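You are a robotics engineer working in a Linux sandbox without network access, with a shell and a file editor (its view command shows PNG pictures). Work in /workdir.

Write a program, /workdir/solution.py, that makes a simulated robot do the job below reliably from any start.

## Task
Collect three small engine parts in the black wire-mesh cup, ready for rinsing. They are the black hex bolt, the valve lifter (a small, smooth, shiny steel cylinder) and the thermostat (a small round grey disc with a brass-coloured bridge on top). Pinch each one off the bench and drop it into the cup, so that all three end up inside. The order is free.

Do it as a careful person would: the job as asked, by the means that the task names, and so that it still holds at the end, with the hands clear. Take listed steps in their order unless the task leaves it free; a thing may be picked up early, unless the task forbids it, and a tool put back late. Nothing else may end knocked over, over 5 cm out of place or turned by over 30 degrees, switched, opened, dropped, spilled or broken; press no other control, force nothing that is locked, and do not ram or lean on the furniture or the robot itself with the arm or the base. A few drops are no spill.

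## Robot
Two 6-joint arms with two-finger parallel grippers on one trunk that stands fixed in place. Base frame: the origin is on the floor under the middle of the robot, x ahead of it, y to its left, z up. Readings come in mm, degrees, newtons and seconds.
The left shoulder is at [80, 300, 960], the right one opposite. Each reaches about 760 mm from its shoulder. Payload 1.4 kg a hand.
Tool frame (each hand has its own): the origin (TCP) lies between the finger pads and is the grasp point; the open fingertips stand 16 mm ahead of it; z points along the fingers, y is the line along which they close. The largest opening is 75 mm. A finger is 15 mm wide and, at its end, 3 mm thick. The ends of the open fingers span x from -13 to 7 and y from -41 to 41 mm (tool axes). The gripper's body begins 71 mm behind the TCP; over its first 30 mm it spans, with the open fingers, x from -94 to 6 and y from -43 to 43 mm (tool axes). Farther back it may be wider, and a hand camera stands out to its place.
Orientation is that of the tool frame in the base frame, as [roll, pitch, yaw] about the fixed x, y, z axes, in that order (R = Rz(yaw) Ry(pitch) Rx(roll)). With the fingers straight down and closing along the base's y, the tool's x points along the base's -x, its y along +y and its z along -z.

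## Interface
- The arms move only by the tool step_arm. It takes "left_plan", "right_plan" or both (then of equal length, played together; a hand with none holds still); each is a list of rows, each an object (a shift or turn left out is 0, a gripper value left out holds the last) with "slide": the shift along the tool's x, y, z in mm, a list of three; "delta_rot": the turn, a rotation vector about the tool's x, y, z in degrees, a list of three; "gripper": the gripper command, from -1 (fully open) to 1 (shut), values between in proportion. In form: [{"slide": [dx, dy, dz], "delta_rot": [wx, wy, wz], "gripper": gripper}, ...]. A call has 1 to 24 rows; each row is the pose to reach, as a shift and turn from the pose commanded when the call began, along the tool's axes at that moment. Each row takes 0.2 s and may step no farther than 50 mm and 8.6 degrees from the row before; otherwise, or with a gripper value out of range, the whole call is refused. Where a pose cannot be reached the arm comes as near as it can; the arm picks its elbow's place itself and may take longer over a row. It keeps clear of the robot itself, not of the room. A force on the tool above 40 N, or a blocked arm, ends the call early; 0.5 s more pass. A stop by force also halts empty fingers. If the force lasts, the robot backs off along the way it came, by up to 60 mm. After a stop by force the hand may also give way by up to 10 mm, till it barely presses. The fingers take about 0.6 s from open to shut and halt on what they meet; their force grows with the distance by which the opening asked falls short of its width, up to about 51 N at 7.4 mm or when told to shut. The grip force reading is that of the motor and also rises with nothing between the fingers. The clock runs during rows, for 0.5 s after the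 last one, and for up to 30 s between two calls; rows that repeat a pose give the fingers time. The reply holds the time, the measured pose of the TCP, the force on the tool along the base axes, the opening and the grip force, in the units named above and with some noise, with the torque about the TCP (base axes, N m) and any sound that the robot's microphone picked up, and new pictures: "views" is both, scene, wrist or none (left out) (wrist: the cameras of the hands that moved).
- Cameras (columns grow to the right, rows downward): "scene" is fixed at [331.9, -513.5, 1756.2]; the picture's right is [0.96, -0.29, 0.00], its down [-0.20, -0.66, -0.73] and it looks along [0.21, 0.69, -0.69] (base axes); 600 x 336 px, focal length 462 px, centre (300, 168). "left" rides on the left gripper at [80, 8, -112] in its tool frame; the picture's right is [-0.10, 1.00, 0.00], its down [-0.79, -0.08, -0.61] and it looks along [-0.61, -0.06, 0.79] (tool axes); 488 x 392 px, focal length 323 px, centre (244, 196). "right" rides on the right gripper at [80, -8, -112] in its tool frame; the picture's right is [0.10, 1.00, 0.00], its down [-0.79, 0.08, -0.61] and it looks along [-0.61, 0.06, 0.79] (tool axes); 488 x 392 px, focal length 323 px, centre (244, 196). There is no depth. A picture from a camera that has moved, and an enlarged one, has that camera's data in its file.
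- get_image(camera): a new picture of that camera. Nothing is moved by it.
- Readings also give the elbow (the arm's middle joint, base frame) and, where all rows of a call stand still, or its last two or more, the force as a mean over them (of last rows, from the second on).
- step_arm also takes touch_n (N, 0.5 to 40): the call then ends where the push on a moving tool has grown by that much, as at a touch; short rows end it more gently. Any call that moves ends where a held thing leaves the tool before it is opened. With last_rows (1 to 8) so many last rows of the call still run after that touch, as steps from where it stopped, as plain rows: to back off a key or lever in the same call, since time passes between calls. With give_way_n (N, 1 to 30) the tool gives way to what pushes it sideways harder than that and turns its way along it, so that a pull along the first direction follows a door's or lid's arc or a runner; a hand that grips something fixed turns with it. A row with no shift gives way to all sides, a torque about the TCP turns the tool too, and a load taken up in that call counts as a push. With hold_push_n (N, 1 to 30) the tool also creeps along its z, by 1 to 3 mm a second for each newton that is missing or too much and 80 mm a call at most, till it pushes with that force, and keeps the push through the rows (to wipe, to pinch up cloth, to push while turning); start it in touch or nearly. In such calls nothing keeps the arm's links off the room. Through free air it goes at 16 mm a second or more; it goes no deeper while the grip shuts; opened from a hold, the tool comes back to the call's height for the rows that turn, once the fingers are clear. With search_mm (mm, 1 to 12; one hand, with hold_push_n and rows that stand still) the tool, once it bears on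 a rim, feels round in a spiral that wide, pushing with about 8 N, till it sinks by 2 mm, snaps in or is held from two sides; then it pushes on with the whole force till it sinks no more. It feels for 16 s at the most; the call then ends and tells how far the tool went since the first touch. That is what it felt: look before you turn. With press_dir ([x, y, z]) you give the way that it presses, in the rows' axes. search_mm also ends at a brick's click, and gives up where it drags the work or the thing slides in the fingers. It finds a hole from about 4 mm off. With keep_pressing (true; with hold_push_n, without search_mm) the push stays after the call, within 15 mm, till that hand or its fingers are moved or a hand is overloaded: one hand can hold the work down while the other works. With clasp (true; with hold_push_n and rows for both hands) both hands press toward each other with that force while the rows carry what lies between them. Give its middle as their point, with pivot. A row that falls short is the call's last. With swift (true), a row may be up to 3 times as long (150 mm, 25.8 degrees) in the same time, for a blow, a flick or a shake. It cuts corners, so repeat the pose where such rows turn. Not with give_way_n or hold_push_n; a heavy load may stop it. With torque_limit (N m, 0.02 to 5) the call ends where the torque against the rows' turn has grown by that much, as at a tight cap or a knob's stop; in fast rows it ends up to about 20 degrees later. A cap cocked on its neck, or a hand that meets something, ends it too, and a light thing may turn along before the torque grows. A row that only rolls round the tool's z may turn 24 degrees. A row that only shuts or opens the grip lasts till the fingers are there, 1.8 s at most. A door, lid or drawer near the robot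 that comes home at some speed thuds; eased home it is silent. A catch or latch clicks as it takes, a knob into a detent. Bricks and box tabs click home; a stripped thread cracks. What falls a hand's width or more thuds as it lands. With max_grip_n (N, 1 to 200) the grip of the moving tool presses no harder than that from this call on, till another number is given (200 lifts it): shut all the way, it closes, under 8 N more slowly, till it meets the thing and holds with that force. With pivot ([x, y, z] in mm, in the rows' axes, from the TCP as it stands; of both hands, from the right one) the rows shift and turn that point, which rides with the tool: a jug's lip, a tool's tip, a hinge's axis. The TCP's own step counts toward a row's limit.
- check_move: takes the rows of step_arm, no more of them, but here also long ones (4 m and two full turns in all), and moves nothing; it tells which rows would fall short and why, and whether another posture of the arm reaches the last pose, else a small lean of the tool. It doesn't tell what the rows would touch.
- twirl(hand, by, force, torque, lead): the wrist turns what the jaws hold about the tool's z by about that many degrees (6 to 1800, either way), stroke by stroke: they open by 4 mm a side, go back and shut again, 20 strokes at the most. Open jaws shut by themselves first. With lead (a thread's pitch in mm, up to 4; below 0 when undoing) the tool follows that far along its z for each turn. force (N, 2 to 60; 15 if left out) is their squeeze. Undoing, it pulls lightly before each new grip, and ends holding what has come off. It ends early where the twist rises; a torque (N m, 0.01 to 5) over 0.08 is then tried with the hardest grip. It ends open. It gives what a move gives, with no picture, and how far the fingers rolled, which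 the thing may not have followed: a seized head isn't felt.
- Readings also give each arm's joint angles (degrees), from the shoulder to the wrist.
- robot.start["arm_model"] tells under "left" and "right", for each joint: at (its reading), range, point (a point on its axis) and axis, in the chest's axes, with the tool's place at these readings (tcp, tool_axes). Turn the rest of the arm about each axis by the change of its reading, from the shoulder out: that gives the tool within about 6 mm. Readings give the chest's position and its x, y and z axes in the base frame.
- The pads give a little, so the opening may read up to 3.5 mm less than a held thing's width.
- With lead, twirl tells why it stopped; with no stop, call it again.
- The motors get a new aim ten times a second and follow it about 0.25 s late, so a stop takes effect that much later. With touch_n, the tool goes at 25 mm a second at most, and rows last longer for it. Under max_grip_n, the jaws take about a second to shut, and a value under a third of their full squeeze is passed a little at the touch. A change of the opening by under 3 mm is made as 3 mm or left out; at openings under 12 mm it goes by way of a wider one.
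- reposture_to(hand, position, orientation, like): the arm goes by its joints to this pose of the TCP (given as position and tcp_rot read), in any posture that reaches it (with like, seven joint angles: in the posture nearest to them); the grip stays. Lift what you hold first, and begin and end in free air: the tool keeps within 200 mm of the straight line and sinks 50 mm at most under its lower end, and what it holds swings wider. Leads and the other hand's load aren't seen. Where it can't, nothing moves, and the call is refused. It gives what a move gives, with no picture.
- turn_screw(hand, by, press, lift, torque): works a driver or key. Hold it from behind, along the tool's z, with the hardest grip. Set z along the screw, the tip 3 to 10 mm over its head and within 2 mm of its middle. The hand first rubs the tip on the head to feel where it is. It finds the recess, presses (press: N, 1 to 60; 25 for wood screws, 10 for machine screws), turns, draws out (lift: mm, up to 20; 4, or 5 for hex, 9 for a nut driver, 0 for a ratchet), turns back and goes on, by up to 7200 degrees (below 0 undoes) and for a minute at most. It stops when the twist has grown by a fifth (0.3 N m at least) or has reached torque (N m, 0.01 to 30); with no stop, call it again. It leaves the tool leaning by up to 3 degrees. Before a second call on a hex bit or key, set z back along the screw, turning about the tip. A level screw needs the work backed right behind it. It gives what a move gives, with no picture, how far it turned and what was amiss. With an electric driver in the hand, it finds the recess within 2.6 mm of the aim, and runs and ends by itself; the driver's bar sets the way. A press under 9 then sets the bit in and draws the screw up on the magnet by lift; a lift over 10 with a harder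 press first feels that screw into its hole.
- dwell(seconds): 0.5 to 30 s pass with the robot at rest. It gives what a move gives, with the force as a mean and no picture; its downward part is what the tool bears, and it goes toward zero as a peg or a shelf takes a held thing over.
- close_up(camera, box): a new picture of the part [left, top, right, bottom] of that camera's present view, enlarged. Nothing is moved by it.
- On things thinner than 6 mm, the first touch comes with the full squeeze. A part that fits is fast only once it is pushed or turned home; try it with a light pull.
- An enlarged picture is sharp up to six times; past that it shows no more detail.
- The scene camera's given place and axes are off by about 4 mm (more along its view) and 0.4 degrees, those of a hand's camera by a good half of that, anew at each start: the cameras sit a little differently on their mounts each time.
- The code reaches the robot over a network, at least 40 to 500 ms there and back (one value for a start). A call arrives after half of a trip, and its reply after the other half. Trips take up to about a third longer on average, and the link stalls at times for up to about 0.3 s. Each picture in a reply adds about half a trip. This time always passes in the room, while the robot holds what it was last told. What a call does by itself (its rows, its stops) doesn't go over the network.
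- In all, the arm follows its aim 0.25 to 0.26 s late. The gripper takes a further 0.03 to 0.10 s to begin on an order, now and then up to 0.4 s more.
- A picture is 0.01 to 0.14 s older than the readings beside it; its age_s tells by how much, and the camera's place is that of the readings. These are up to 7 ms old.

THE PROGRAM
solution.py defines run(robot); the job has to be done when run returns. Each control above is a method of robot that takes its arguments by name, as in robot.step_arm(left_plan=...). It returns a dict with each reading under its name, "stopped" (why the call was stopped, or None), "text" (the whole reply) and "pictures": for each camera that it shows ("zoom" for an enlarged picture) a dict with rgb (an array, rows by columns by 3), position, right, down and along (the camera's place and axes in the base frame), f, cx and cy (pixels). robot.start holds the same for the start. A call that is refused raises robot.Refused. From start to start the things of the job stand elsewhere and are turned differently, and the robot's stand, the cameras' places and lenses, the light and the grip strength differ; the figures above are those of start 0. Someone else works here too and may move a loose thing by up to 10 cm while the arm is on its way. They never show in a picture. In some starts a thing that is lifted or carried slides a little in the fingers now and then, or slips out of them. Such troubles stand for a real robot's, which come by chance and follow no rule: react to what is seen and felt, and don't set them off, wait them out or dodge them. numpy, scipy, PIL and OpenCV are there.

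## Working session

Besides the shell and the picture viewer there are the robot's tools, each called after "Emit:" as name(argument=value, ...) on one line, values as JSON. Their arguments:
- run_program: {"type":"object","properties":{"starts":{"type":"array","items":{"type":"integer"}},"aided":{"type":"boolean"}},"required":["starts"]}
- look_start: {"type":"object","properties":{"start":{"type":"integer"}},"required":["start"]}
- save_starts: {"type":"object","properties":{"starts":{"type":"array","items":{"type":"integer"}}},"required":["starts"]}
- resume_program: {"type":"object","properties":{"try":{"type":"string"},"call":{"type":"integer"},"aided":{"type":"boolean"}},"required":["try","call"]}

Start 0 reads:
t: 0.0
left_position: [392.9, 298.7, 892.1]
left_tcp_rot: [-179.7, -1.0, 179.7]
left_wrist_force: [-0.4, 0.1, 0.0]
left_wrist_torque: [-0.01, -0.02, -0.02]
left_grip_width: 75.0
left_gripper_force: 0.0
left_joint angles: [0.1, 26.4, 0.0, 92.4, 62.3, 89.7, -0.2]
left_elbow: [197.0, 300.2, 1197.0]
right_position: [396.9, -300.4, 884.1]
right_tcp_rot: [179.5, 0.0, -179.9]
right_wrist_force: [0.0, 0.1, 0.8]
right_wrist_torque: [-0.01, -0.01, 0.01]
right_grip_width: 75.0
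right_gripper_force: 0.1
right_joint angles: [-0.2, 26.8, 0.0, 93.4, 59.8, 89.5, -0.4]
right_elbow: [198.8, -300.9, 1196.1]
chest position: [-0.1, 0.0, 959.9]
chest axes: [[1.0, 0.0, 0.0], [0.0, 1.0, 0.0], [0.0, 0.0, 1.0]]
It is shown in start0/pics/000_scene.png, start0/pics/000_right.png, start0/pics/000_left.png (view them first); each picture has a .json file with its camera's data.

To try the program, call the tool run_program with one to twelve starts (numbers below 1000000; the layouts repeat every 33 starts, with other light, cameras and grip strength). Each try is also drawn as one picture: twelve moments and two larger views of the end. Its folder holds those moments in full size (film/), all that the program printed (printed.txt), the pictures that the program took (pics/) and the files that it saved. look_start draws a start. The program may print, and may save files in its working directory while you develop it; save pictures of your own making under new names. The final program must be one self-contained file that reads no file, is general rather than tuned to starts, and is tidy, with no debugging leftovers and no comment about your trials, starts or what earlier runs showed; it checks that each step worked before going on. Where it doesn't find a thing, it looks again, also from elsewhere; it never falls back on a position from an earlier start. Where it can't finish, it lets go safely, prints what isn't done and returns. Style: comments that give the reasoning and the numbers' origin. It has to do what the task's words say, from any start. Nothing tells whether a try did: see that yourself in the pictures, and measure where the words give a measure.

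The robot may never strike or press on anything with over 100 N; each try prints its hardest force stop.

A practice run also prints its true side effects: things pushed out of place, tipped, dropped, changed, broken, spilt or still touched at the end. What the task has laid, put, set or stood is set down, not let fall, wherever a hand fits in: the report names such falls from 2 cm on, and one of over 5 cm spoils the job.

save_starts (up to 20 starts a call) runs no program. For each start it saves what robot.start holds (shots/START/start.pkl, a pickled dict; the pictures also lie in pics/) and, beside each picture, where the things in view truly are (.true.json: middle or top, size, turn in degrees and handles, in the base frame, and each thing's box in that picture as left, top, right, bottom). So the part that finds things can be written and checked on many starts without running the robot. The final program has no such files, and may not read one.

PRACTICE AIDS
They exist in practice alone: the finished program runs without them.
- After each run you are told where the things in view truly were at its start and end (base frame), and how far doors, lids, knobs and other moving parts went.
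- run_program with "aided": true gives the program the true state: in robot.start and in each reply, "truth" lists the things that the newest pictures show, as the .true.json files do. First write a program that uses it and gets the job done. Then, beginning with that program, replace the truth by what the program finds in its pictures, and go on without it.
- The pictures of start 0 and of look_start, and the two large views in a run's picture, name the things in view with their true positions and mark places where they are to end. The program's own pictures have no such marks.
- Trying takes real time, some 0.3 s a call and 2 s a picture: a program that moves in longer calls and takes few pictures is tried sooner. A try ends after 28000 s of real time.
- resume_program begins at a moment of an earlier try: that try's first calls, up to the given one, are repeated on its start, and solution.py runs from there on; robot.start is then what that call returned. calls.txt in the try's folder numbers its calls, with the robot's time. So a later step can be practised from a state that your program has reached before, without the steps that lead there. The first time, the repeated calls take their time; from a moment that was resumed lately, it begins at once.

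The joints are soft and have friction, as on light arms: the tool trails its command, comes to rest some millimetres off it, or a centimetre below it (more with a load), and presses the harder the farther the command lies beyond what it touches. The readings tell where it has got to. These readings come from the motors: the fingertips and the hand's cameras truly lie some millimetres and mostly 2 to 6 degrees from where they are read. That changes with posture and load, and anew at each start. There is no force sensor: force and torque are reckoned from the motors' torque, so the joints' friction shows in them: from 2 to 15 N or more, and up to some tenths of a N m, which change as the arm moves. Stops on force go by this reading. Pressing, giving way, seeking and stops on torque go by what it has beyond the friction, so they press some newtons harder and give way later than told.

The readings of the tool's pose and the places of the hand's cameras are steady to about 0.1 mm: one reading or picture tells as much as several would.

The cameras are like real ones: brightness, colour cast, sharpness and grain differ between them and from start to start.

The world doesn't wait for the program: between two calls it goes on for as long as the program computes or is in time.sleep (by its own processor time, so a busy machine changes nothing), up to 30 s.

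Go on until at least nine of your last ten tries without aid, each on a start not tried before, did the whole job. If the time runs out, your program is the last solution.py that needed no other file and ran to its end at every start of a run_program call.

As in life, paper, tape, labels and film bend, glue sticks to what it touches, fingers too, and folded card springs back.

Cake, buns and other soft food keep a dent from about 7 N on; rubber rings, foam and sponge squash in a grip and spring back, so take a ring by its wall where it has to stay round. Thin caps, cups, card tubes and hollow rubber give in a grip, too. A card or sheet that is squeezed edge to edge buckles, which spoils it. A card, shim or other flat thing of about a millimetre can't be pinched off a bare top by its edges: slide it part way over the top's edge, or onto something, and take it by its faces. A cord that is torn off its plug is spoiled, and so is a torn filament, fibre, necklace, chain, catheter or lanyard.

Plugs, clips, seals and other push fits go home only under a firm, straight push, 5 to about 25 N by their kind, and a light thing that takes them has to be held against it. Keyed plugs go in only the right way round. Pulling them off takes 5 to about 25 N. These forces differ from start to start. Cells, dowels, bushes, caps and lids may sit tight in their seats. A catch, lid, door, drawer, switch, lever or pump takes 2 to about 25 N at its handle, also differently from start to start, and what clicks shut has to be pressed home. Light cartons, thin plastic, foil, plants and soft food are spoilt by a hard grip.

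```bash
cd /workdir; ls -laR . | head -50; cat start0/pics/*.json; nproc; python3 -V; pip list 2>/dev/null | head -80
```

```text
.:
total 16
drwxr-xr-x  4 agent agent 4096 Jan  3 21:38 .
drwxr-xr-x 22 root  root  4096 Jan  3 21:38 ..
drwxr-xr-x  2 agent agent 4096 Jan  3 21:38 pics
drwxr-xr-x  3 agent agent 4096 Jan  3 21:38 start0

./pics:
total 8
drwxr-xr-x 2 agent agent 4096 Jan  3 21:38 .
drwxr-xr-x 4 agent agent 4096 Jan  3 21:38 ..

./start0:
total 12
drwxr-xr-x 3 agent agent 4096 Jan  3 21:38 .
drwxr-xr-x 4 agent agent 4096 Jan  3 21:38 ..
drwxr-xr-x 2 agent agent 4096 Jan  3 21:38 pics

./start0/pics:
total 784
drwxr-xr-x 2 agent agent   4096 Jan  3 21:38 .
drwxr-xr-x 3 agent agent   4096 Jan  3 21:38 ..
-rw-r--r-- 1 agent agent    198 Jan  1  1970 000_left.json
-rw-r--r-- 1 agent agent 275112 Jan  1  1970 000_left.png
-rw-r--r-- 1 agent agent    193 Jan  1  1970 000_right.json
-rw-r--r-- 1 agent agent 183948 Jan  1  1970 000_right.png
-rw-r--r-- 1 agent agent    197 Jan  1  1970 000_scene.json
-rw-r--r-- 1 agent agent 316558 Jan  1  1970 000_scene.png
{"position": [314.7, 307.4, 1004.7], "right": [0.1017, 0.9948, -0.0069], "down": [0.7965, -0.0773, 0.5998], "along": [0.5961, -0.0665, -0.8001], "f": 322.9, "cx": 244.0, "cy": 196.0, "age_s": 0.043}{"position": [317.9, -308.8, 996.9], "right": [-0.1007, 0.9949, 0.0085], "down": [0.786, 0.0743, 0.6137], "along": [0.61, 0.0685, -0.7894], "f": 322.9, "cx": 244.0, "cy": 196.0, "age_s": 0.022}{"position": [331.9, -513.5, 1756.2], "right": [0.9565, -0.2916, 0.0], "down": [-0.2007, -0.6584, -0.7254], "along": [0.2115, 0.6939, -0.6883], "f": 461.6, "cx": 300.0, "cy": 168.0, "age_s": 0.047}2
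Python 3.13.15
```

View /workdir/start0/pics/000_scene.png

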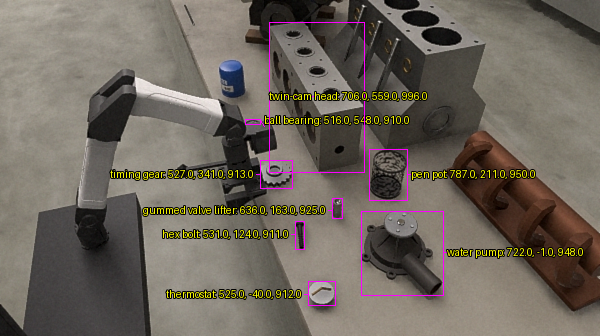

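View /workdir/start0/pics/000_right.png

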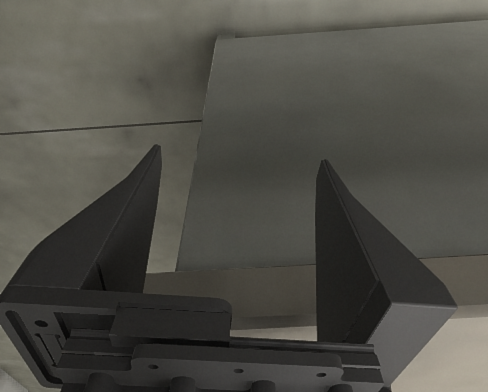

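View /workdir/start0/pics/000_left.png

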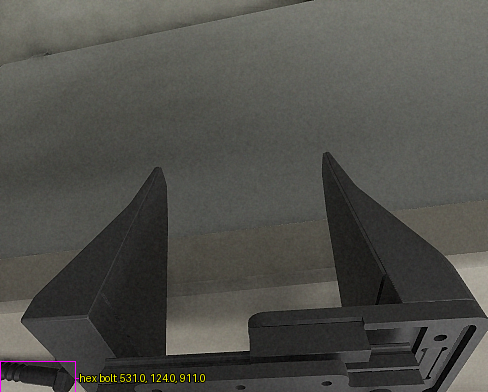

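Emit:
save_starts(starts=[0,1,2,3,4,5,6,7,8,9,10,11,12,13,14,15,16,17,18,19])

```text
shots/0: start.pkl, pics/000_scene.true.json, pics/000_right.true.json, pics/000_left.true.json
shots/1: start.pkl, pics/000_scene.true.json, pics/000_right.true.json, pics/000_left.true.json
shots/2: start.pkl, pics/000_scene.true.json, pics/000_right.true.json, pics/000_left.true.json
shots/3: start.pkl, pics/000_scene.true.json, pics/000_right.true.json, pics/000_left.true.json
shots/4: start.pkl, pics/000_scene.true.json, pics/000_right.true.json, pics/000_left.true.json
shots/5: start.pkl, pics/000_scene.true.json, pics/000_right.true.json, pics/000_left.true.json
shots/6: start.pkl, pics/000_scene.true.json, pics/000_right.true.json, pics/000_left.true.json
shots/7: start.pkl, pics/000_scene.true.json, pics/000_right.true.json, pics/000_left.true.json
shots/8: start.pkl, pics/000_scene.true.json, pics/000_right.true.json, pics/000_left.true.json
shots/9: start.pkl, pics/000_scene.true.json, pics/000_right.true.json, pics/000_left.true.json
shots/10: start.pkl, pics/000_scene.true.json, pics/000_right.true.json, pics/000_left.true.json
shots/11: start.pkl, pics/000_scene.true.json, pics/000_right.true.json, pics/000_left.true.json
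shots/12: start.pkl, pics/000_scene.true.json, pics/000_right.true.json, pics/000_left.true.json
shots/13: start.pkl, pics/000_scene.true.json, pics/000_right.true.json, pics/000_left.true.json
shots/14: start.pkl, pics/000_scene.true.json, pics/000_right.true.json, pics/000_left.true.json
shots/15: start.pkl, pics/000_scene.true.json, pics/000_right.true.json, pics/000_left.true.json
shots/16: start.pkl, pics/000_scene.true.json, pics/000_right.true.json, pics/000_left.true.json
shots/17: start.pkl, pics/000_scene.true.json, pics/000_right.true.json, pics/000_left.true.json
shots/18: start.pkl, pics/000_scene.true.json, pics/000_right.true.json, pics/000_left.true.json
shots/19: start.pkl, pics/000_scene.true.json, pics/000_right.true.json, pics/000_left.true.json
```

```bash
cd /workdir; mkdir -p dev; cat > dev/ov.py <<'E'
import pickle,json,sys,numpy as np,cv2
ims=[]
for s in range(20):
    d=pickle.load(open(f'shots/{s}/start.pkl','rb'))
    t=json.load(open(f'shots/{s}/pics/000_scene.true.json'))['things']
    c=d['pictures']['scene']
    print(s,'cam',c['position'],c['along'],c['f'],d['pictures']['left']['f'],'L',d['left_position'],'R',d['right_position'],d['chest position'])
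    for o in t: print('    ',o['name'],o['centre'],o['size'],o['yaw'],o['tilt'],o['foot_top_z'],o.get('box'))
    im=c['rgb'].copy(); cv2.putText(im,str(s),(5,20),0,0.7,(255,255,0),2)
    ims.append(im)
for k in range(0,20,6):
    a=ims[k:k+6]
    while len(a)<6:a.append(a[0]*0)
    cv2.imwrite(f'dev/ov{k}.png',np.vstack([np.hstack(a[i:i+2]) for i in (0,2,4)])[...,::-1])
E
python3 dev/ov.py
```

```text
0 cam [ 331.9 -513.5 1756.2] [ 0.2115  0.6939 -0.6883] 461.6 322.9 L [392.9, 298.7, 892.1] R [396.9, -300.4, 884.1] [-0.1, 0.0, 959.9]
     hex bolt [531.0, 124.0, 911.0] [69.0, 22.0, 20.0] -103.0 0 [901.0, 921.0] [295, 221, 304, 249]
     pen pot [787.0, 211.0, 950.0] [80.0, 80.0, 98.0] -115.0 0 [901.0, 999.0] [369, 149, 407, 200]
     gummed valve lifter [636.0, 163.0, 925.0] [21.0, 21.0, 48.0] -22.0 0 [901.0, 949.0] [332, 198, 342, 218]
     thermostat [525.0, -40.0, 912.0] [52.0, 52.0, 21.0] 1.0 0 [901.0, 922.0] [308, 281, 335, 305]
     timing gear [527.0, 341.0, 913.0] [87.0, 87.0, 24.0] -90.0 0 [901.0, 925.0] [260, 160, 292, 188]
     ball bearing [516.0, 548.0, 910.0] [62.0, 59.0, 17.0] -88.0 0 [901.0, 918.0] [245, 119, 260, 124]
     twin-cam head [706.0, 559.0, 996.0] [480.0, 130.0, 190.0] -90.0 0 [901.0, 1091.0] [269, 22, 364, 172]
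     water pump [722.0, -1.0, 948.0] [214.0, 157.0, 93.0] -87.0 0 [901.0, 994.0] [361, 211, 443, 295]
1 cam [ 959.8  442.7 1597.1] [-0.6007 -0.5041 -0.6205] 461.6 322.9 L [397.7, 299.1, 885.5] R [397.6, -300.6, 884.3] [-0.0, 0.0, 960.1]
     hex bolt [594.0, -35.0, 910.0] [69.0, 22.0, 20.0] -39.0 0 [900.0, 920.0] [213, 249, 250, 265]
     pen pot [556.0, 115.0, 949.0] [80.0, 80.0, 98.0] 43.0 0 [900.0, 998.0] [281, 235, 330, 309]
     gummed valve lifter [521.0, 194.0, 924.0] [21.0, 21.0, 48.0] 80.0 0 [900.0, 948.0] [346, 278, 360, 306]
     thermostat [581.0, -190.0, 910.0] [52.0, 52.0, 21.0] 18.0 0 [900.0, 921.0] [170, 204, 197, 224]
     timing gear [571.0, 274.0, 912.0] [87.0, 87.0, 24.0] -89.0 0 [900.0, 924.0] [349, 318, 401, 336]
     rocker arm [715.0, -357.0, 910.0] [75.0, 22.0, 21.0] 4.0 0 [900.0, 921.0] [63, 202, 98, 226]
     water pump [726.0, -112.0, 946.0] [214.0, 157.0, 93.0] -86.0 0 [900.0, 993.0] [93, 242, 201, 333]
     twin-cam head [746.0, 495.0, 995.0] [480.0, 130.0, 190.0] -89.0 0 [900.0, 1090.0] [314, 321, 347, 336]
2 cam [ 954.   415.2 1712.4] [-0.5038 -0.5038 -0.7017] 461.6 322.9 L [397.5, 301.9, 885.2] R [302.8, -299.2, 884.2] [-0.0, -0.1, 960.0]
     hex bolt [643.0, -71.0, 901.0] [69.0, 22.0, 20.0] -49.0 0 [891.0, 911.0] [223, 256, 256, 266]
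     pen pot [749.0, 4.0, 940.0] [80.0, 80.0, 98.0] 157.0 0 [891.0, 989.0] [192, 273, 244, 336]
     gummed valve lifter [505.0, 21.0, 915.0] [21.0, 21.0, 48.0] -141.0 0 [891.0, 939.0] [312, 232, 323, 254]
     thermostat [516.0, -300.0, 901.0] [52.0, 52.0, 21.0] -129.0 0 [891.0, 912.0] [209, 164, 231, 181]
     timing gear [543.0, 188.0, 903.0] [87.0, 87.0, 24.0] -98.0 0 [891.0, 915.0] [343, 287, 391, 334]
     twin-cam head [751.0, 380.0, 986.0] [480.0, 130.0, 190.0] -97.0 0 [891.0, 1081.0] [255, 282, 362, 336]
     water pump [681.0, -291.0, 937.0] [214.0, 157.0, 93.0] -95.0 0 [891.0, 984.0] [127, 183, 203, 254]
     rocker arm [632.0, -533.0, 901.0] [75.0, 22.0, 21.0] -4.0 0 [891.0, 912.0] [114, 143, 143, 160]
3 cam [ 870.1  631.1 1624.7] [-0.4362 -0.597  -0.6733] 461.6 322.9 L [306.6, 298.8, 884.5] R [397.7, -299.2, 883.9] [-0.0, 0.2, 960.0]
     hex bolt [577.0, 25.0, 906.0] [69.0, 22.0, 20.0] -147.0 0 [896.0, 915.0] [236, 197, 257, 223]
     pen pot [730.0, 227.0, 945.0] [80.0, 80.0, 98.0] -111.0 0 [896.0, 994.0] [200, 267, 256, 336]
     gummed valve lifter [493.0, 194.0, 920.0] [21.0, 21.0, 48.0] -25.0 0 [896.0, 944.0] [322, 223, 334, 247]
     thermostat [617.0, -73.0, 906.0] [52.0, 52.0, 21.0] 174.0 0 [896.0, 917.0] [195, 178, 220, 197]
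     timing gear [509.0, 343.0, 908.0] [87.0, 87.0, 24.0] -88.0 0 [896.0, 920.0] [349, 275, 400, 323]
     rocker arm [749.0, -276.0, 906.0] [75.0, 22.0, 21.0] 6.0 0 [896.0, 917.0] [100, 154, 132, 172]
4 cam [ 289.4 -606.  1650.9] [ 0.224   0.6821 -0.6961] 318.9 322.9 L [398.3, 299.9, 884.7] R [397.1, -299.2, 884.3] [0.0, 0.1, 959.9]
     hex bolt [600.0, 35.0, 915.0] [69.0, 22.0, 20.0] 87.0 0 [905.0, 924.0] [323, 173, 335, 190]
     pen pot [713.0, 114.0, 954.0] [80.0, 80.0, 98.0] 102.0 0 [905.0, 1003.0] [338, 129, 366, 167]
     gummed valve lifter [573.0, 221.0, 929.0] [21.0, 21.0, 48.0] 55.0 0 [905.0, 953.0] [298, 136, 305, 150]
     thermostat [619.0, -152.0, 915.0] [52.0, 52.0, 21.0] -85.0 0 [905.0, 926.0] [350, 215, 370, 231]
     timing gear [537.0, 328.0, 917.0] [87.0, 87.0, 24.0] -88.0 0 [905.0, 929.0] [275, 123, 295, 140]
     rocker arm [751.0, -334.0, 915.0] [75.0, 22.0, 21.0] 6.0 0 [905.0, 926.0] [427, 258, 454, 275]
     twin-cam head [706.0, 554.0, 1000.0] [480.0, 130.0, 190.0] -87.0 0 [905.0, 1095.0] [273, 30, 345, 129]
     water pump [755.0, -89.0, 951.0] [214.0, 157.0, 93.0] -85.0 0 [905.0, 998.0] [363, 163, 425, 222]
5 cam [ 127.8  331.9 1777.5] [ 0.4276 -0.4337 -0.7931] 461.6 322.9 L [396.5, 299.8, 884.9] R [396.5, -299.5, 884.3] [0.1, -0.0, 960.0]
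     hex bolt [561.0, 121.0, 906.0] [69.0, 22.0, 20.0] -94.0 0 [896.0, 916.0] [207, 241, 237, 265]
     pen pot [683.0, 126.0, 945.0] [80.0, 80.0, 98.0] -25.0 0 [896.0, 994.0] [157, 180, 205, 236]
     gummed valve lifter [517.0, 84.0, 920.0] [21.0, 21.0, 48.0] 57.0 0 [896.0, 944.0] [243, 240, 255, 260]
     thermostat [494.0, -163.0, 907.0] [52.0, 52.0, 21.0] 58.0 0 [896.0, 917.0] [325, 179, 348, 198]
     timing gear [546.0, 277.0, 908.0] [87.0, 87.0, 24.0] -95.0 0 [896.0, 920.0] None
     rocker arm [626.0, -366.0, 907.0] [75.0, 22.0, 21.0] -1.0 0 [896.0, 917.0] [338, 106, 362, 124]
     water pump [663.0, -123.0, 943.0] [214.0, 157.0, 93.0] -92.0 0 [896.0, 989.0] [229, 124, 303, 194]
     twin-cam head [742.0, 480.0, 991.0] [480.0, 130.0, 190.0] -94.0 0 [896.0, 1086.0] [0, 176, 147, 336]
6 cam [ 799.4 -415.5 1816.8] [-0.2943  0.5987 -0.745 ] 461.6 322.9 L [305.2, 298.0, 884.5] R [398.3, -297.3, 884.2] [0.1, -0.1, 960.1]
     hex bolt [576.0, 191.0, 917.0] [69.0, 22.0, 20.0] 99.0 0 [907.0, 926.0] [321, 208, 335, 234]
     pen pot [741.0, 231.0, 956.0] [80.0, 80.0, 98.0] -102.0 0 [907.0, 1005.0] [383, 195, 426, 250]
     gummed valve lifter [469.0, 283.0, 931.0] [21.0, 21.0, 48.0] 149.0 0 [907.0, 955.0] [301, 166, 310, 184]
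     thermostat [537.0, 74.0, 917.0] [52.0, 52.0, 21.0] -104.0 0 [907.0, 928.0] [281, 240, 305, 261]
     timing gear [484.0, 364.0, 919.0] [87.0, 87.0, 24.0] -87.0 0 [907.0, 931.0] [307, 147, 340, 175]
     ball bearing [461.0, 570.0, 915.0] [62.0, 59.0, 17.0] -85.0 0 [907.0, 924.0] [334, 103, 355, 120]
7 cam [ 817.9  412.9 1770.2] [-0.4378 -0.443  -0.7824] 461.6 322.9 L [397.8, 297.3, 885.8] R [398.4, -299.4, 885.2] [0.0, 0.1, 960.0]
     hex bolt [549.0, 127.0, 918.0] [69.0, 22.0, 20.0] -77.0 0 [908.0, 928.0] [280, 270, 312, 293]
     pen pot [694.0, 69.0, 957.0] [80.0, 80.0, 98.0] -26.0 0 [908.0, 1006.0] [189, 269, 241, 332]
     gummed valve lifter [524.0, 205.0, 932.0] [21.0, 21.0, 48.0] -168.0 0 [908.0, 956.0] [327, 285, 340, 306]
     thermostat [546.0, -193.0, 919.0] [52.0, 52.0, 21.0] -177.0 0 [908.0, 929.0] [187, 174, 211, 193]
     timing gear [570.0, 275.0, 920.0] [87.0, 87.0, 24.0] -96.0 0 [908.0, 932.0] [320, 317, 368, 336]
     rocker arm [640.0, -370.0, 919.0] [75.0, 22.0, 21.0] -3.0 0 [908.0, 929.0] [106, 154, 137, 174]
     water pump [682.0, -128.0, 955.0] [214.0, 157.0, 93.0] -93.0 0 [908.0, 1001.0] [122, 205, 206, 290]
8 cam [1103.1 -300.3 1654.4] [-0.6689  0.3328 -0.6647] 461.6 322.9 L [308.3, 299.5, 885.1] R [396.7, -300.9, 884.5] [0.0, -0.1, 960.1]
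     hex bolt [474.0, 117.0, 913.0] [69.0, 22.0, 20.0] -169.0 0 [903.0, 923.0] [328, 186, 353, 207]
     pen pot [731.0, 50.0, 952.0] [80.0, 80.0, 98.0] 7.0 0 [903.0, 1001.0] [357, 246, 409, 317]
     gummed valve lifter [536.0, 73.0, 927.0] [21.0, 21.0, 48.0] -129.0 0 [903.0, 951.0] [332, 204, 343, 226]
     thermostat [527.0, -142.0, 914.0] [52.0, 52.0, 21.0] -147.0 0 [903.0, 924.0] [227, 238, 255, 261]
     timing gear [513.0, 258.0, 915.0] [87.0, 87.0, 24.0] -91.0 0 [903.0, 927.0] [381, 172, 422, 203]
     water pump [665.0, -132.0, 950.0] [214.0, 157.0, 93.0] -88.0 0 [903.0, 996.0] [219, 257, 333, 336]
     oil filter [490.0, 678.0, 953.0] [75.0, 75.0, 100.0] -84.0 0 [903.0, 1003.0] [510, 97, 552, 134]
     twin-cam head [694.0, 475.0, 998.0] [480.0, 130.0, 190.0] -90.0 0 [903.0, 1093.0] [424, 101, 600, 264]
9 cam [ 922.2 -450.9 1713.3] [-0.4266  0.5093 -0.7474] 401.3 322.9 L [397.4, 302.6, 885.5] R [397.8, -298.2, 884.5] [-0.1, -0.0, 960.0]
     hex bolt [639.0, 19.0, 912.0] [69.0, 22.0, 20.0] 145.0 0 [902.0, 922.0] [329, 210, 344, 236]
     pen pot [718.0, 158.0, 951.0] [80.0, 80.0, 98.0] -44.0 0 [902.0, 1000.0] [377, 167, 419, 219]
     gummed valve lifter [544.0, 79.0, 926.0] [21.0, 21.0, 48.0] 109.0 0 [902.0, 950.0] [316, 174, 325, 192]
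     thermostat [621.0, -198.0, 913.0] [52.0, 52.0, 21.0] 123.0 0 [902.0, 923.0] [256, 268, 281, 292]
     timing gear [565.0, 266.0, 914.0] [87.0, 87.0, 24.0] -92.0 0 [902.0, 926.0] [351, 138, 384, 165]
     ball bearing [562.0, 474.0, 911.0] [62.0, 59.0, 17.0] -91.0 0 [902.0, 919.0] [393, 105, 415, 121]
     twin-cam head [752.0, 477.0, 997.0] [480.0, 130.0, 190.0] -92.0 0 [902.0, 1092.0] [397, 42, 538, 201]
     oil filter [555.0, 687.0, 952.0] [75.0, 75.0, 100.0] -86.0 0 [902.0, 1002.0] [423, 51, 454, 89]
     water pump [786.0, -126.0, 949.0] [214.0, 157.0, 93.0] -90.0 0 [902.0, 995.0] [322, 262, 400, 336]
10 cam [ 200.2  474.3 1726.8] [ 0.3712 -0.495  -0.7856] 347.8 322.9 L [398.3, 299.8, 885.7] R [397.8, -303.3, 884.3] [-0.0, -0.1, 959.7]
     hex bolt [635.0, 35.0, 915.0] [69.0, 22.0, 20.0] -34.0 0 [905.0, 925.0] [261, 166, 273, 186]
     pen pot [758.0, 63.0, 954.0] [80.0, 80.0, 98.0] 180.0 0 [905.0, 1003.0] [209, 131, 243, 174]
     gummed valve lifter [554.0, 37.0, 929.0] [21.0, 21.0, 48.0] 156.0 0 [905.0, 953.0] [283, 178, 291, 194]
     thermostat [651.0, -94.0, 916.0] [52.0, 52.0, 21.0] -93.0 0 [905.0, 926.0] [280, 137, 297, 151]
     timing gear [574.0, 290.0, 917.0] [87.0, 87.0, 24.0] -95.0 0 [905.0, 929.0] [200, 238, 232, 271]
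     ball bearing [581.0, 497.0, 914.0] [62.0, 59.0, 17.0] -93.0 0 [905.0, 922.0] [134, 305, 165, 336]
     rocker arm [735.0, -356.0, 916.0] [75.0, 22.0, 21.0] -2.0 0 [905.0, 926.0] [306, 85, 324, 96]
     twin-cam head [772.0, 491.0, 1000.0] [480.0, 130.0, 190.0] -95.0 0 [905.0, 1095.0] [0, 154, 198, 336]
     water pump [772.0, -113.0, 952.0] [214.0, 157.0, 93.0] -92.0 0 [905.0, 998.0] [231, 99, 283, 150]
11 cam [ 136.3  484.8 1697.2] [ 0.3143 -0.5645 -0.7633] 356.9 322.9 L [397.8, 300.0, 884.9] R [305.5, -300.1, 884.3] [-0.0, 0.1, 960.0]
     hex bolt [595.0, -12.0, 910.0] [69.0, 22.0, 20.0] -12.0 0 [900.0, 920.0] [232, 161, 251, 175]
     pen pot [627.0, 58.0, 949.0] [80.0, 80.0, 98.0] -10.0 0 [900.0, 998.0] [195, 147, 232, 194]
     gummed valve lifter [533.0, 23.0, 924.0] [21.0, 21.0, 48.0] 24.0 0 [900.0, 948.0] [246, 173, 256, 190]
     thermostat [493.0, -298.0, 910.0] [52.0, 52.0, 21.0] 118.0 0 [900.0, 921.0] [310, 112, 327, 125]
     timing gear [543.0, 194.0, 912.0] [87.0, 87.0, 24.0] -98.0 0 [900.0, 924.0] None
     ball bearing [560.0, 401.0, 909.0] [62.0, 59.0, 17.0] -96.0 0 [900.0, 917.0] [128, 284, 159, 315]
     rocker arm [640.0, -422.0, 910.0] [75.0, 22.0, 21.0] -4.0 0 [900.0, 921.0] [288, 79, 307, 90]
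     twin-cam head [750.0, 386.0, 995.0] [480.0, 130.0, 190.0] -97.0 0 [900.0, 1090.0] [0, 135, 186, 336]
     water pump [688.0, -180.0, 946.0] [214.0, 157.0, 93.0] -95.0 0 [900.0, 993.0] [214, 94, 266, 146]
12 cam [  83.6 -467.4 1710.7] [ 0.3608  0.5474 -0.755 ] 309.0 322.9 L [397.0, 299.2, 884.7] R [305.5, -302.2, 884.1] [-0.1, 0.1, 960.2]
     hex bolt [529.0, 51.0, 910.0] [69.0, 22.0, 20.0] -99.0 0 [900.0, 920.0] [323, 163, 336, 181]
     pen pot [677.0, 94.0, 949.0] [80.0, 80.0, 98.0] 165.0 0 [900.0, 998.0] [344, 121, 371, 157]
     gummed valve lifter [498.0, 138.0, 924.0] [21.0, 21.0, 48.0] -166.0 0 [900.0, 948.0] [305, 150, 311, 164]
     thermostat [524.0, -56.0, 911.0] [52.0, 52.0, 21.0] 132.0 0 [900.0, 921.0] [340, 185, 357, 199]
     timing gear [571.0, 254.0, 912.0] [87.0, 87.0, 24.0] -99.0 0 [900.0, 924.0] [295, 124, 319, 143]
     ball bearing [594.0, 460.0, 909.0] [62.0, 59.0, 17.0] -98.0 0 [900.0, 917.0] None
     rocker arm [653.0, -356.0, 911.0] [75.0, 22.0, 21.0] -6.0 0 [900.0, 921.0] [442, 237, 465, 252]
     twin-cam head [783.0, 440.0, 995.0] [480.0, 130.0, 190.0] -99.0 0 [900.0, 1090.0] [287, 25, 368, 130]
     oil filter [613.0, 673.0, 950.0] [75.0, 75.0, 100.0] -93.0 0 [900.0, 1000.0] [253, 56, 272, 83]
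13 cam [  93.2 -556.  1647.1] [ 0.414   0.6016 -0.6831] 308.6 322.9 L [398.1, 303.1, 885.6] R [305.7, -300.4, 884.3] [-0.1, -0.0, 959.9]
     hex bolt [490.0, -37.0, 919.0] [69.0, 22.0, 20.0] -125.0 0 [909.0, 929.0] [309, 185, 316, 205]
     pen pot [747.0, 51.0, 958.0] [80.0, 80.0, 98.0] -107.0 0 [909.0, 1007.0] [344, 124, 370, 159]
     gummed valve lifter [610.0, 11.0, 933.0] [21.0, 21.0, 48.0] -17.0 0 [909.0, 957.0] [330, 160, 337, 175]
     thermostat [589.0, -164.0, 920.0] [52.0, 52.0, 21.0] -17.0 0 [909.0, 930.0] [355, 197, 373, 212]
     timing gear [551.0, 202.0, 921.0] [87.0, 87.0, 24.0] -99.0 0 [909.0, 933.0] [276, 139, 300, 158]
     ball bearing [572.0, 408.0, 918.0] [62.0, 59.0, 17.0] -97.0 0 [909.0, 926.0] [257, 115, 273, 126]
     oil filter [590.0, 621.0, 959.0] [75.0, 75.0, 100.0] -93.0 0 [909.0, 1009.0] [234, 75, 253, 92]
     twin-cam head [762.0, 389.0, 1004.0] [480.0, 130.0, 190.0] -99.0 0 [909.0, 1099.0] [268, 44, 348, 145]
     rocker arm [691.0, -455.0, 920.0] [75.0, 22.0, 21.0] -5.0 0 [909.0, 930.0] [460, 251, 484, 268]
14 cam [ 786.3  672.7 1540.9] [-0.2981 -0.7751 -0.5571] 461.6 322.9 L [396.9, 299.8, 885.2] R [396.0, -302.8, 884.1] [-0.1, 0.2, 959.7]
     hex bolt [518.0, -63.0, 902.0] [69.0, 22.0, 20.0] -80.0 0 [892.0, 912.0] [284, 200, 305, 221]
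     pen pot [742.0, -15.0, 941.0] [80.0, 80.0, 98.0] -29.0 0 [892.0, 990.0] [166, 201, 216, 264]
     gummed valve lifter [615.0, 168.0, 916.0] [21.0, 21.0, 48.0] -42.0 0 [892.0, 940.0] [281, 280, 294, 309]
     thermostat [526.0, -255.0, 903.0] [52.0, 52.0, 21.0] 100.0 0 [892.0, 913.0] [253, 154, 274, 170]
     timing gear [578.0, 242.0, 904.0] [87.0, 87.0, 24.0] -96.0 0 [892.0, 916.0] [296, 304, 351, 336]
     ball bearing [589.0, 450.0, 901.0] [62.0, 59.0, 17.0] -94.0 0 [892.0, 909.0] None
     rocker arm [693.0, -435.0, 903.0] [75.0, 22.0, 21.0] -2.0 0 [892.0, 913.0] [170, 135, 198, 147]
     water pump [733.0, -192.0, 939.0] [214.0, 157.0, 93.0] -93.0 0 [892.0, 985.0] [148, 163, 221, 229]
     twin-cam head [779.0, 441.0, 987.0] [480.0, 130.0, 190.0] -96.0 0 [892.0, 1082.0] [154, 252, 264, 336]
15 cam [ 974.6 -426.9 1635.3] [-0.5959  0.4433 -0.6696] 461.6 322.9 L [396.7, 300.8, 885.6] R [398.1, -299.6, 884.2] [-0.1, 0.0, 959.9]
     hex bolt [529.0, 93.0, 909.0] [69.0, 22.0, 20.0] -165.0 0 [899.0, 918.0] [354, 202, 385, 222]
     pen pot [661.0, 25.0, 948.0] [80.0, 80.0, 98.0] -74.0 0 [899.0, 997.0] [368, 220, 420, 289]
     gummed valve lifter [579.0, 20.0, 923.0] [21.0, 21.0, 48.0] 163.0 0 [899.0, 947.0] [353, 225, 366, 249]
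     thermostat [523.0, -217.0, 909.0] [52.0, 52.0, 21.0] 179.0 0 [899.0, 920.0] [228, 267, 257, 293]
     timing gear [542.0, 224.0, 911.0] [87.0, 87.0, 24.0] -94.0 0 [899.0, 923.0] [395, 173, 437, 206]
     ball bearing [543.0, 432.0, 907.0] [62.0, 59.0, 17.0] -92.0 0 [899.0, 916.0] [461, 143, 487, 161]
     water pump [671.0, -173.0, 945.0] [214.0, 157.0, 93.0] -91.0 0 [899.0, 992.0] [277, 277, 374, 336]
     twin-cam head [733.0, 431.0, 994.0] [480.0, 130.0, 190.0] -93.0 0 [899.0, 1089.0] [447, 90, 600, 264]
     oil filter [540.0, 645.0, 949.0] [75.0, 75.0, 100.0] -87.0 0 [899.0, 999.0] [509, 86, 552, 131]
16 cam [ 920.3  253.8 1762. ] [-0.4951 -0.3232 -0.8065] 461.6 322.9 L [397.0, 301.8, 884.9] R [397.3, -303.1, 884.9] [-0.1, -0.0, 960.1]
     hex bolt [620.0, -38.0, 905.0] [69.0, 22.0, 20.0] 46.0 0 [895.0, 915.0] [253, 240, 267, 274]
     pen pot [682.0, 63.0, 944.0] [80.0, 80.0, 98.0] -74.0 0 [895.0, 993.0] [259, 269, 307, 332]
     gummed valve lifter [473.0, -13.0, 919.0] [21.0, 21.0, 48.0] -22.0 0 [895.0, 943.0] [304, 196, 315, 216]
     thermostat [563.0, -145.0, 906.0] [52.0, 52.0, 21.0] 151.0 0 [895.0, 916.0] [222, 198, 247, 220]
     timing gear [554.0, 242.0, 907.0] [87.0, 87.0, 24.0] -97.0 0 [895.0, 919.0] [377, 280, 425, 329]
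     ball bearing [569.0, 449.0, 904.0] [62.0, 59.0, 17.0] -95.0 0 [895.0, 913.0] None
     rocker arm [651.0, -473.0, 906.0] [75.0, 22.0, 21.0] -4.0 0 [895.0, 916.0] [81, 160, 111, 184]
     water pump [697.0, -231.0, 942.0] [214.0, 157.0, 93.0] -94.0 0 [895.0, 988.0] [112, 210, 209, 289]
     twin-cam head [759.0, 436.0, 990.0] [480.0, 130.0, 190.0] -97.0 0 [895.0, 1085.0] [347, 309, 403, 336]
17 cam [   58.3 -1288.4  1994.9] [ 0.3134  0.6435 -0.6984] 461.6 322.9 L [396.3, 300.0, 885.6] R [157.3, -537.7, 980.6] [0.1, 0.0, 960.0]
     hex bolt [543.0, -517.0, 907.0] [69.0, 22.0, 20.0] -70.0 0 [897.0, 917.0] [322, 207, 342, 224]
     pen pot [712.0, -497.0, 946.0] [80.0, 80.0, 98.0] -115.0 0 [897.0, 995.0] [363, 164, 393, 204]
     gummed valve lifter [502.0, -295.0, 921.0] [21.0, 21.0, 48.0] -37.0 0 [897.0, 945.0] [286, 163, 292, 177]
     thermostat [348.0, -529.0, 908.0] [52.0, 52.0, 21.0] -101.0 0 [897.0, 918.0] [265, 231, 284, 247]
     rocker arm [273.0, -806.0, 908.0] [75.0, 22.0, 21.0] -48.0 0 [897.0, 918.0] [278, 326, 307, 336]
     water pump [475.0, -666.0, 944.0] [214.0, 157.0, 93.0] -139.0 0 [897.0, 990.0] [313, 226, 369, 296]
18 cam [ 158.8 -961.9 1720.1] [ 0.3328  0.7616 -0.5561] 461.6 322.9 L [397.4, 299.3, 885.1] R [397.3, -301.0, 884.5] [-0.0, -0.2, 960.1]
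     hex bolt [598.0, 33.0, 911.0] [69.0, 22.0, 20.0] 136.0 0 [901.0, 921.0] [293, 186, 316, 195]
     pen pot [755.0, 121.0, 950.0] [80.0, 80.0, 98.0] -43.0 0 [901.0, 999.0] [325, 132, 352, 171]
     gummed valve lifter [696.0, 219.0, 925.0] [21.0, 21.0, 48.0] 162.0 0 [901.0, 949.0] [305, 140, 311, 155]
     thermostat [657.0, -248.0, 912.0] [52.0, 52.0, 21.0] 123.0 0 [901.0, 922.0] [360, 234, 382, 250]
     timing gear [548.0, 278.0, 913.0] [87.0, 87.0, 24.0] -91.0 0 [901.0, 925.0] [247, 144, 274, 162]
     ball bearing [539.0, 485.0, 910.0] [62.0, 59.0, 17.0] -89.0 0 [901.0, 918.0] [232, 121, 247, 132]
     twin-cam head [730.0, 494.0, 996.0] [480.0, 130.0, 190.0] -90.0 0 [901.0, 1091.0] [246, 47, 326, 151]
     oil filter [526.0, 698.0, 951.0] [75.0, 75.0, 100.0] -84.0 0 [901.0, 1001.0] [209, 79, 228, 109]
19 cam [  97.   393.9 1719.9] [ 0.5563 -0.448  -0.6999] 461.6 322.9 L [397.2, 299.5, 885.4] R [397.7, -297.5, 884.2] [0.2, -0.0, 960.2]
     hex bolt [621.0, 156.0, 908.0] [69.0, 22.0, 20.0] 13.0 0 [898.0, 917.0] [221, 248, 249, 270]
     pen pot [778.0, 194.0, 947.0] [80.0, 80.0, 98.0] 91.0 0 [898.0, 996.0] [155, 181, 201, 238]
     gummed valve lifter [543.0, 126.0, 922.0] [21.0, 21.0, 48.0] 38.0 0 [898.0, 946.0] [261, 260, 273, 282]
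     thermostat [618.0, -178.0, 908.0] [52.0, 52.0, 21.0] -142.0 0 [898.0, 919.0] [340, 175, 363, 192]
     timing gear [552.0, 316.0, 910.0] [87.0, 87.0, 24.0] -91.0 0 [898.0, 922.0] [157, 306, 187, 336]
     rocker arm [791.0, -313.0, 908.0] [75.0, 22.0, 21.0] 3.0 0 [898.0, 919.0] [333, 118, 355, 134]
     twin-cam head [733.0, 533.0, 993.0] [480.0, 130.0, 190.0] -90.0 0 [898.0, 1088.0] [0, 187, 166, 336]
```

View /workdir/dev/ov0.png

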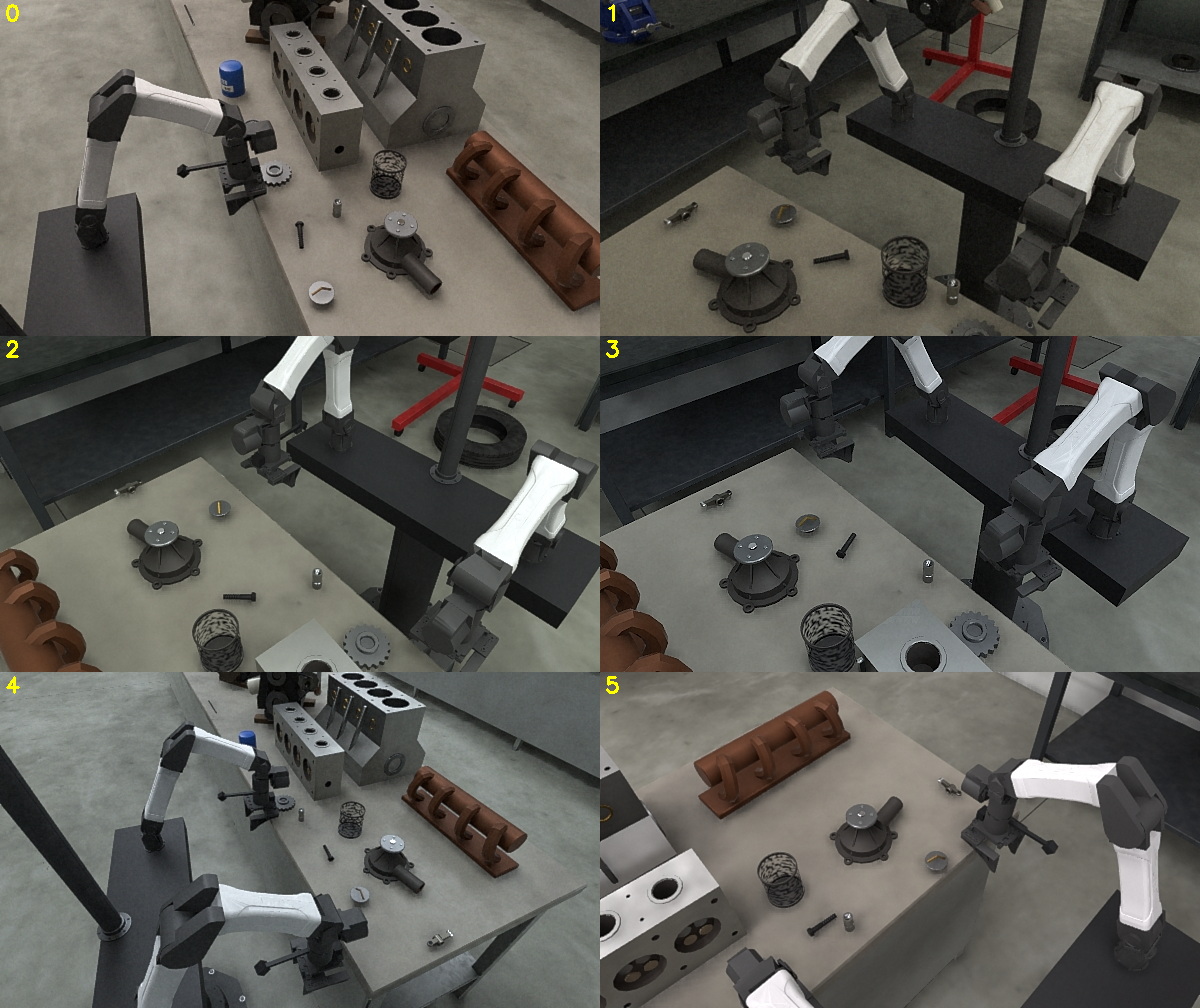

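View /workdir/dev/ov6.png

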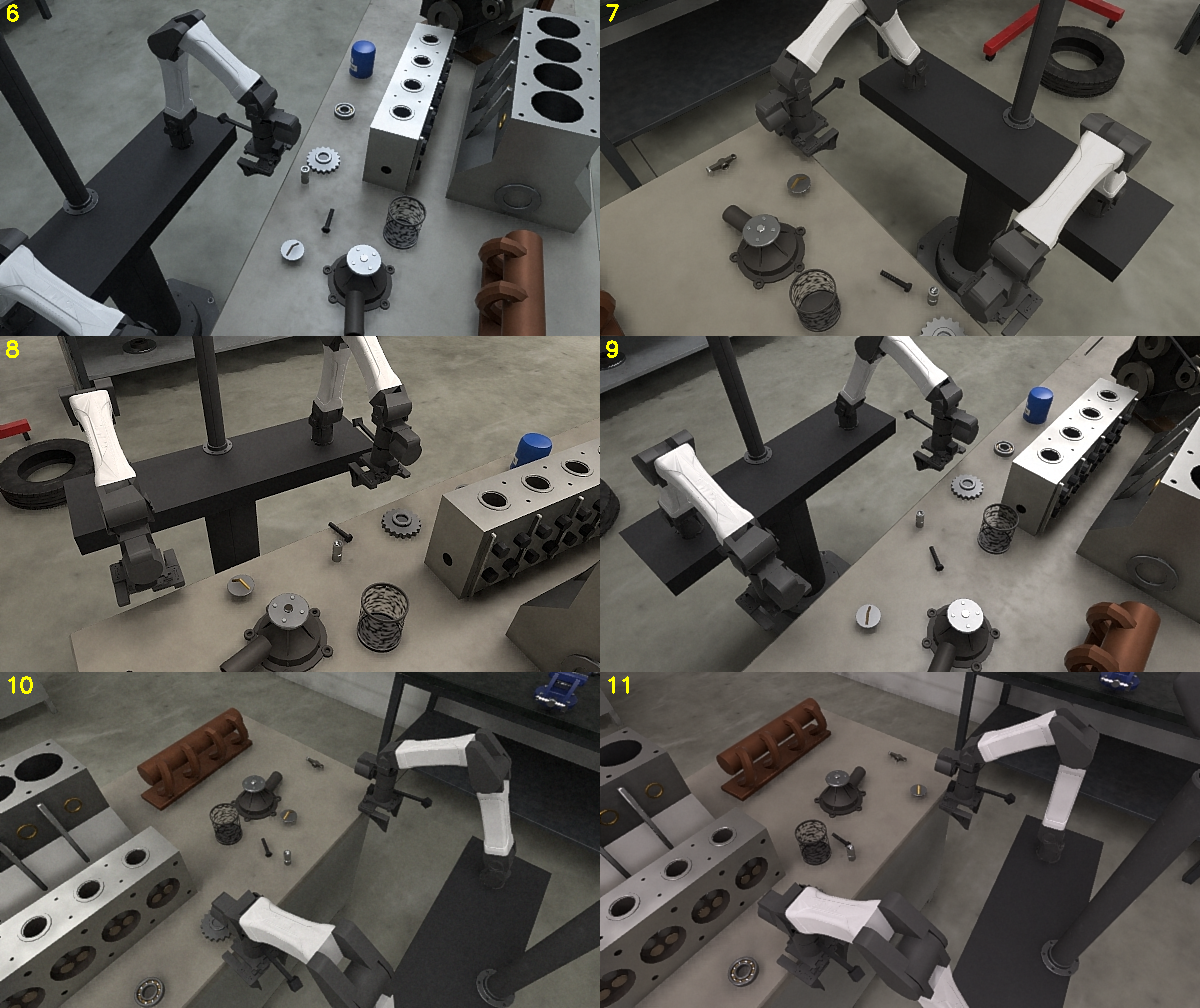

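Emit:
save_starts(starts=[20,21,22,23,24,25,26,27,28,29,30,31,32,33,34,50])

```text
shots/20: start.pkl, pics/000_scene.true.json, pics/000_right.true.json, pics/000_left.true.json
shots/21: start.pkl, pics/000_scene.true.json, pics/000_right.true.json, pics/000_left.true.json
shots/22: start.pkl, pics/000_scene.true.json, pics/000_right.true.json, pics/000_left.true.json
shots/23: start.pkl, pics/000_scene.true.json, pics/000_right.true.json, pics/000_left.true.json
shots/24: start.pkl, pics/000_scene.true.json, pics/000_right.true.json, pics/000_left.true.json
shots/25: start.pkl, pics/000_scene.true.json, pics/000_right.true.json, pics/000_left.true.json
shots/26: start.pkl, pics/000_scene.true.json, pics/000_right.true.json, pics/000_left.true.json
shots/27: start.pkl, pics/000_scene.true.json, pics/000_right.true.json, pics/000_left.true.json
shots/28: start.pkl, pics/000_scene.true.json, pics/000_right.true.json, pics/000_left.true.json
shots/29: start.pkl, pics/000_scene.true.json, pics/000_right.true.json, pics/000_left.true.json
shots/30: start.pkl, pics/000_scene.true.json, pics/000_right.true.json, pics/000_left.true.json
shots/31: start.pkl, pics/000_scene.true.json, pics/000_right.true.json, pics/000_left.true.json
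shots/32: start.pkl, pics/000_scene.true.json, pics/000_right.true.json, pics/000_left.true.json
shots/33: start.pkl, pics/000_scene.true.json, pics/000_right.true.json, pics/000_left.true.json
shots/34: start.pkl, pics/000_scene.true.json, pics/000_right.true.json, pics/000_left.true.json
shots/50: start.pkl, pics/000_scene.true.json, pics/000_right.true.json, pics/000_left.true.json
```

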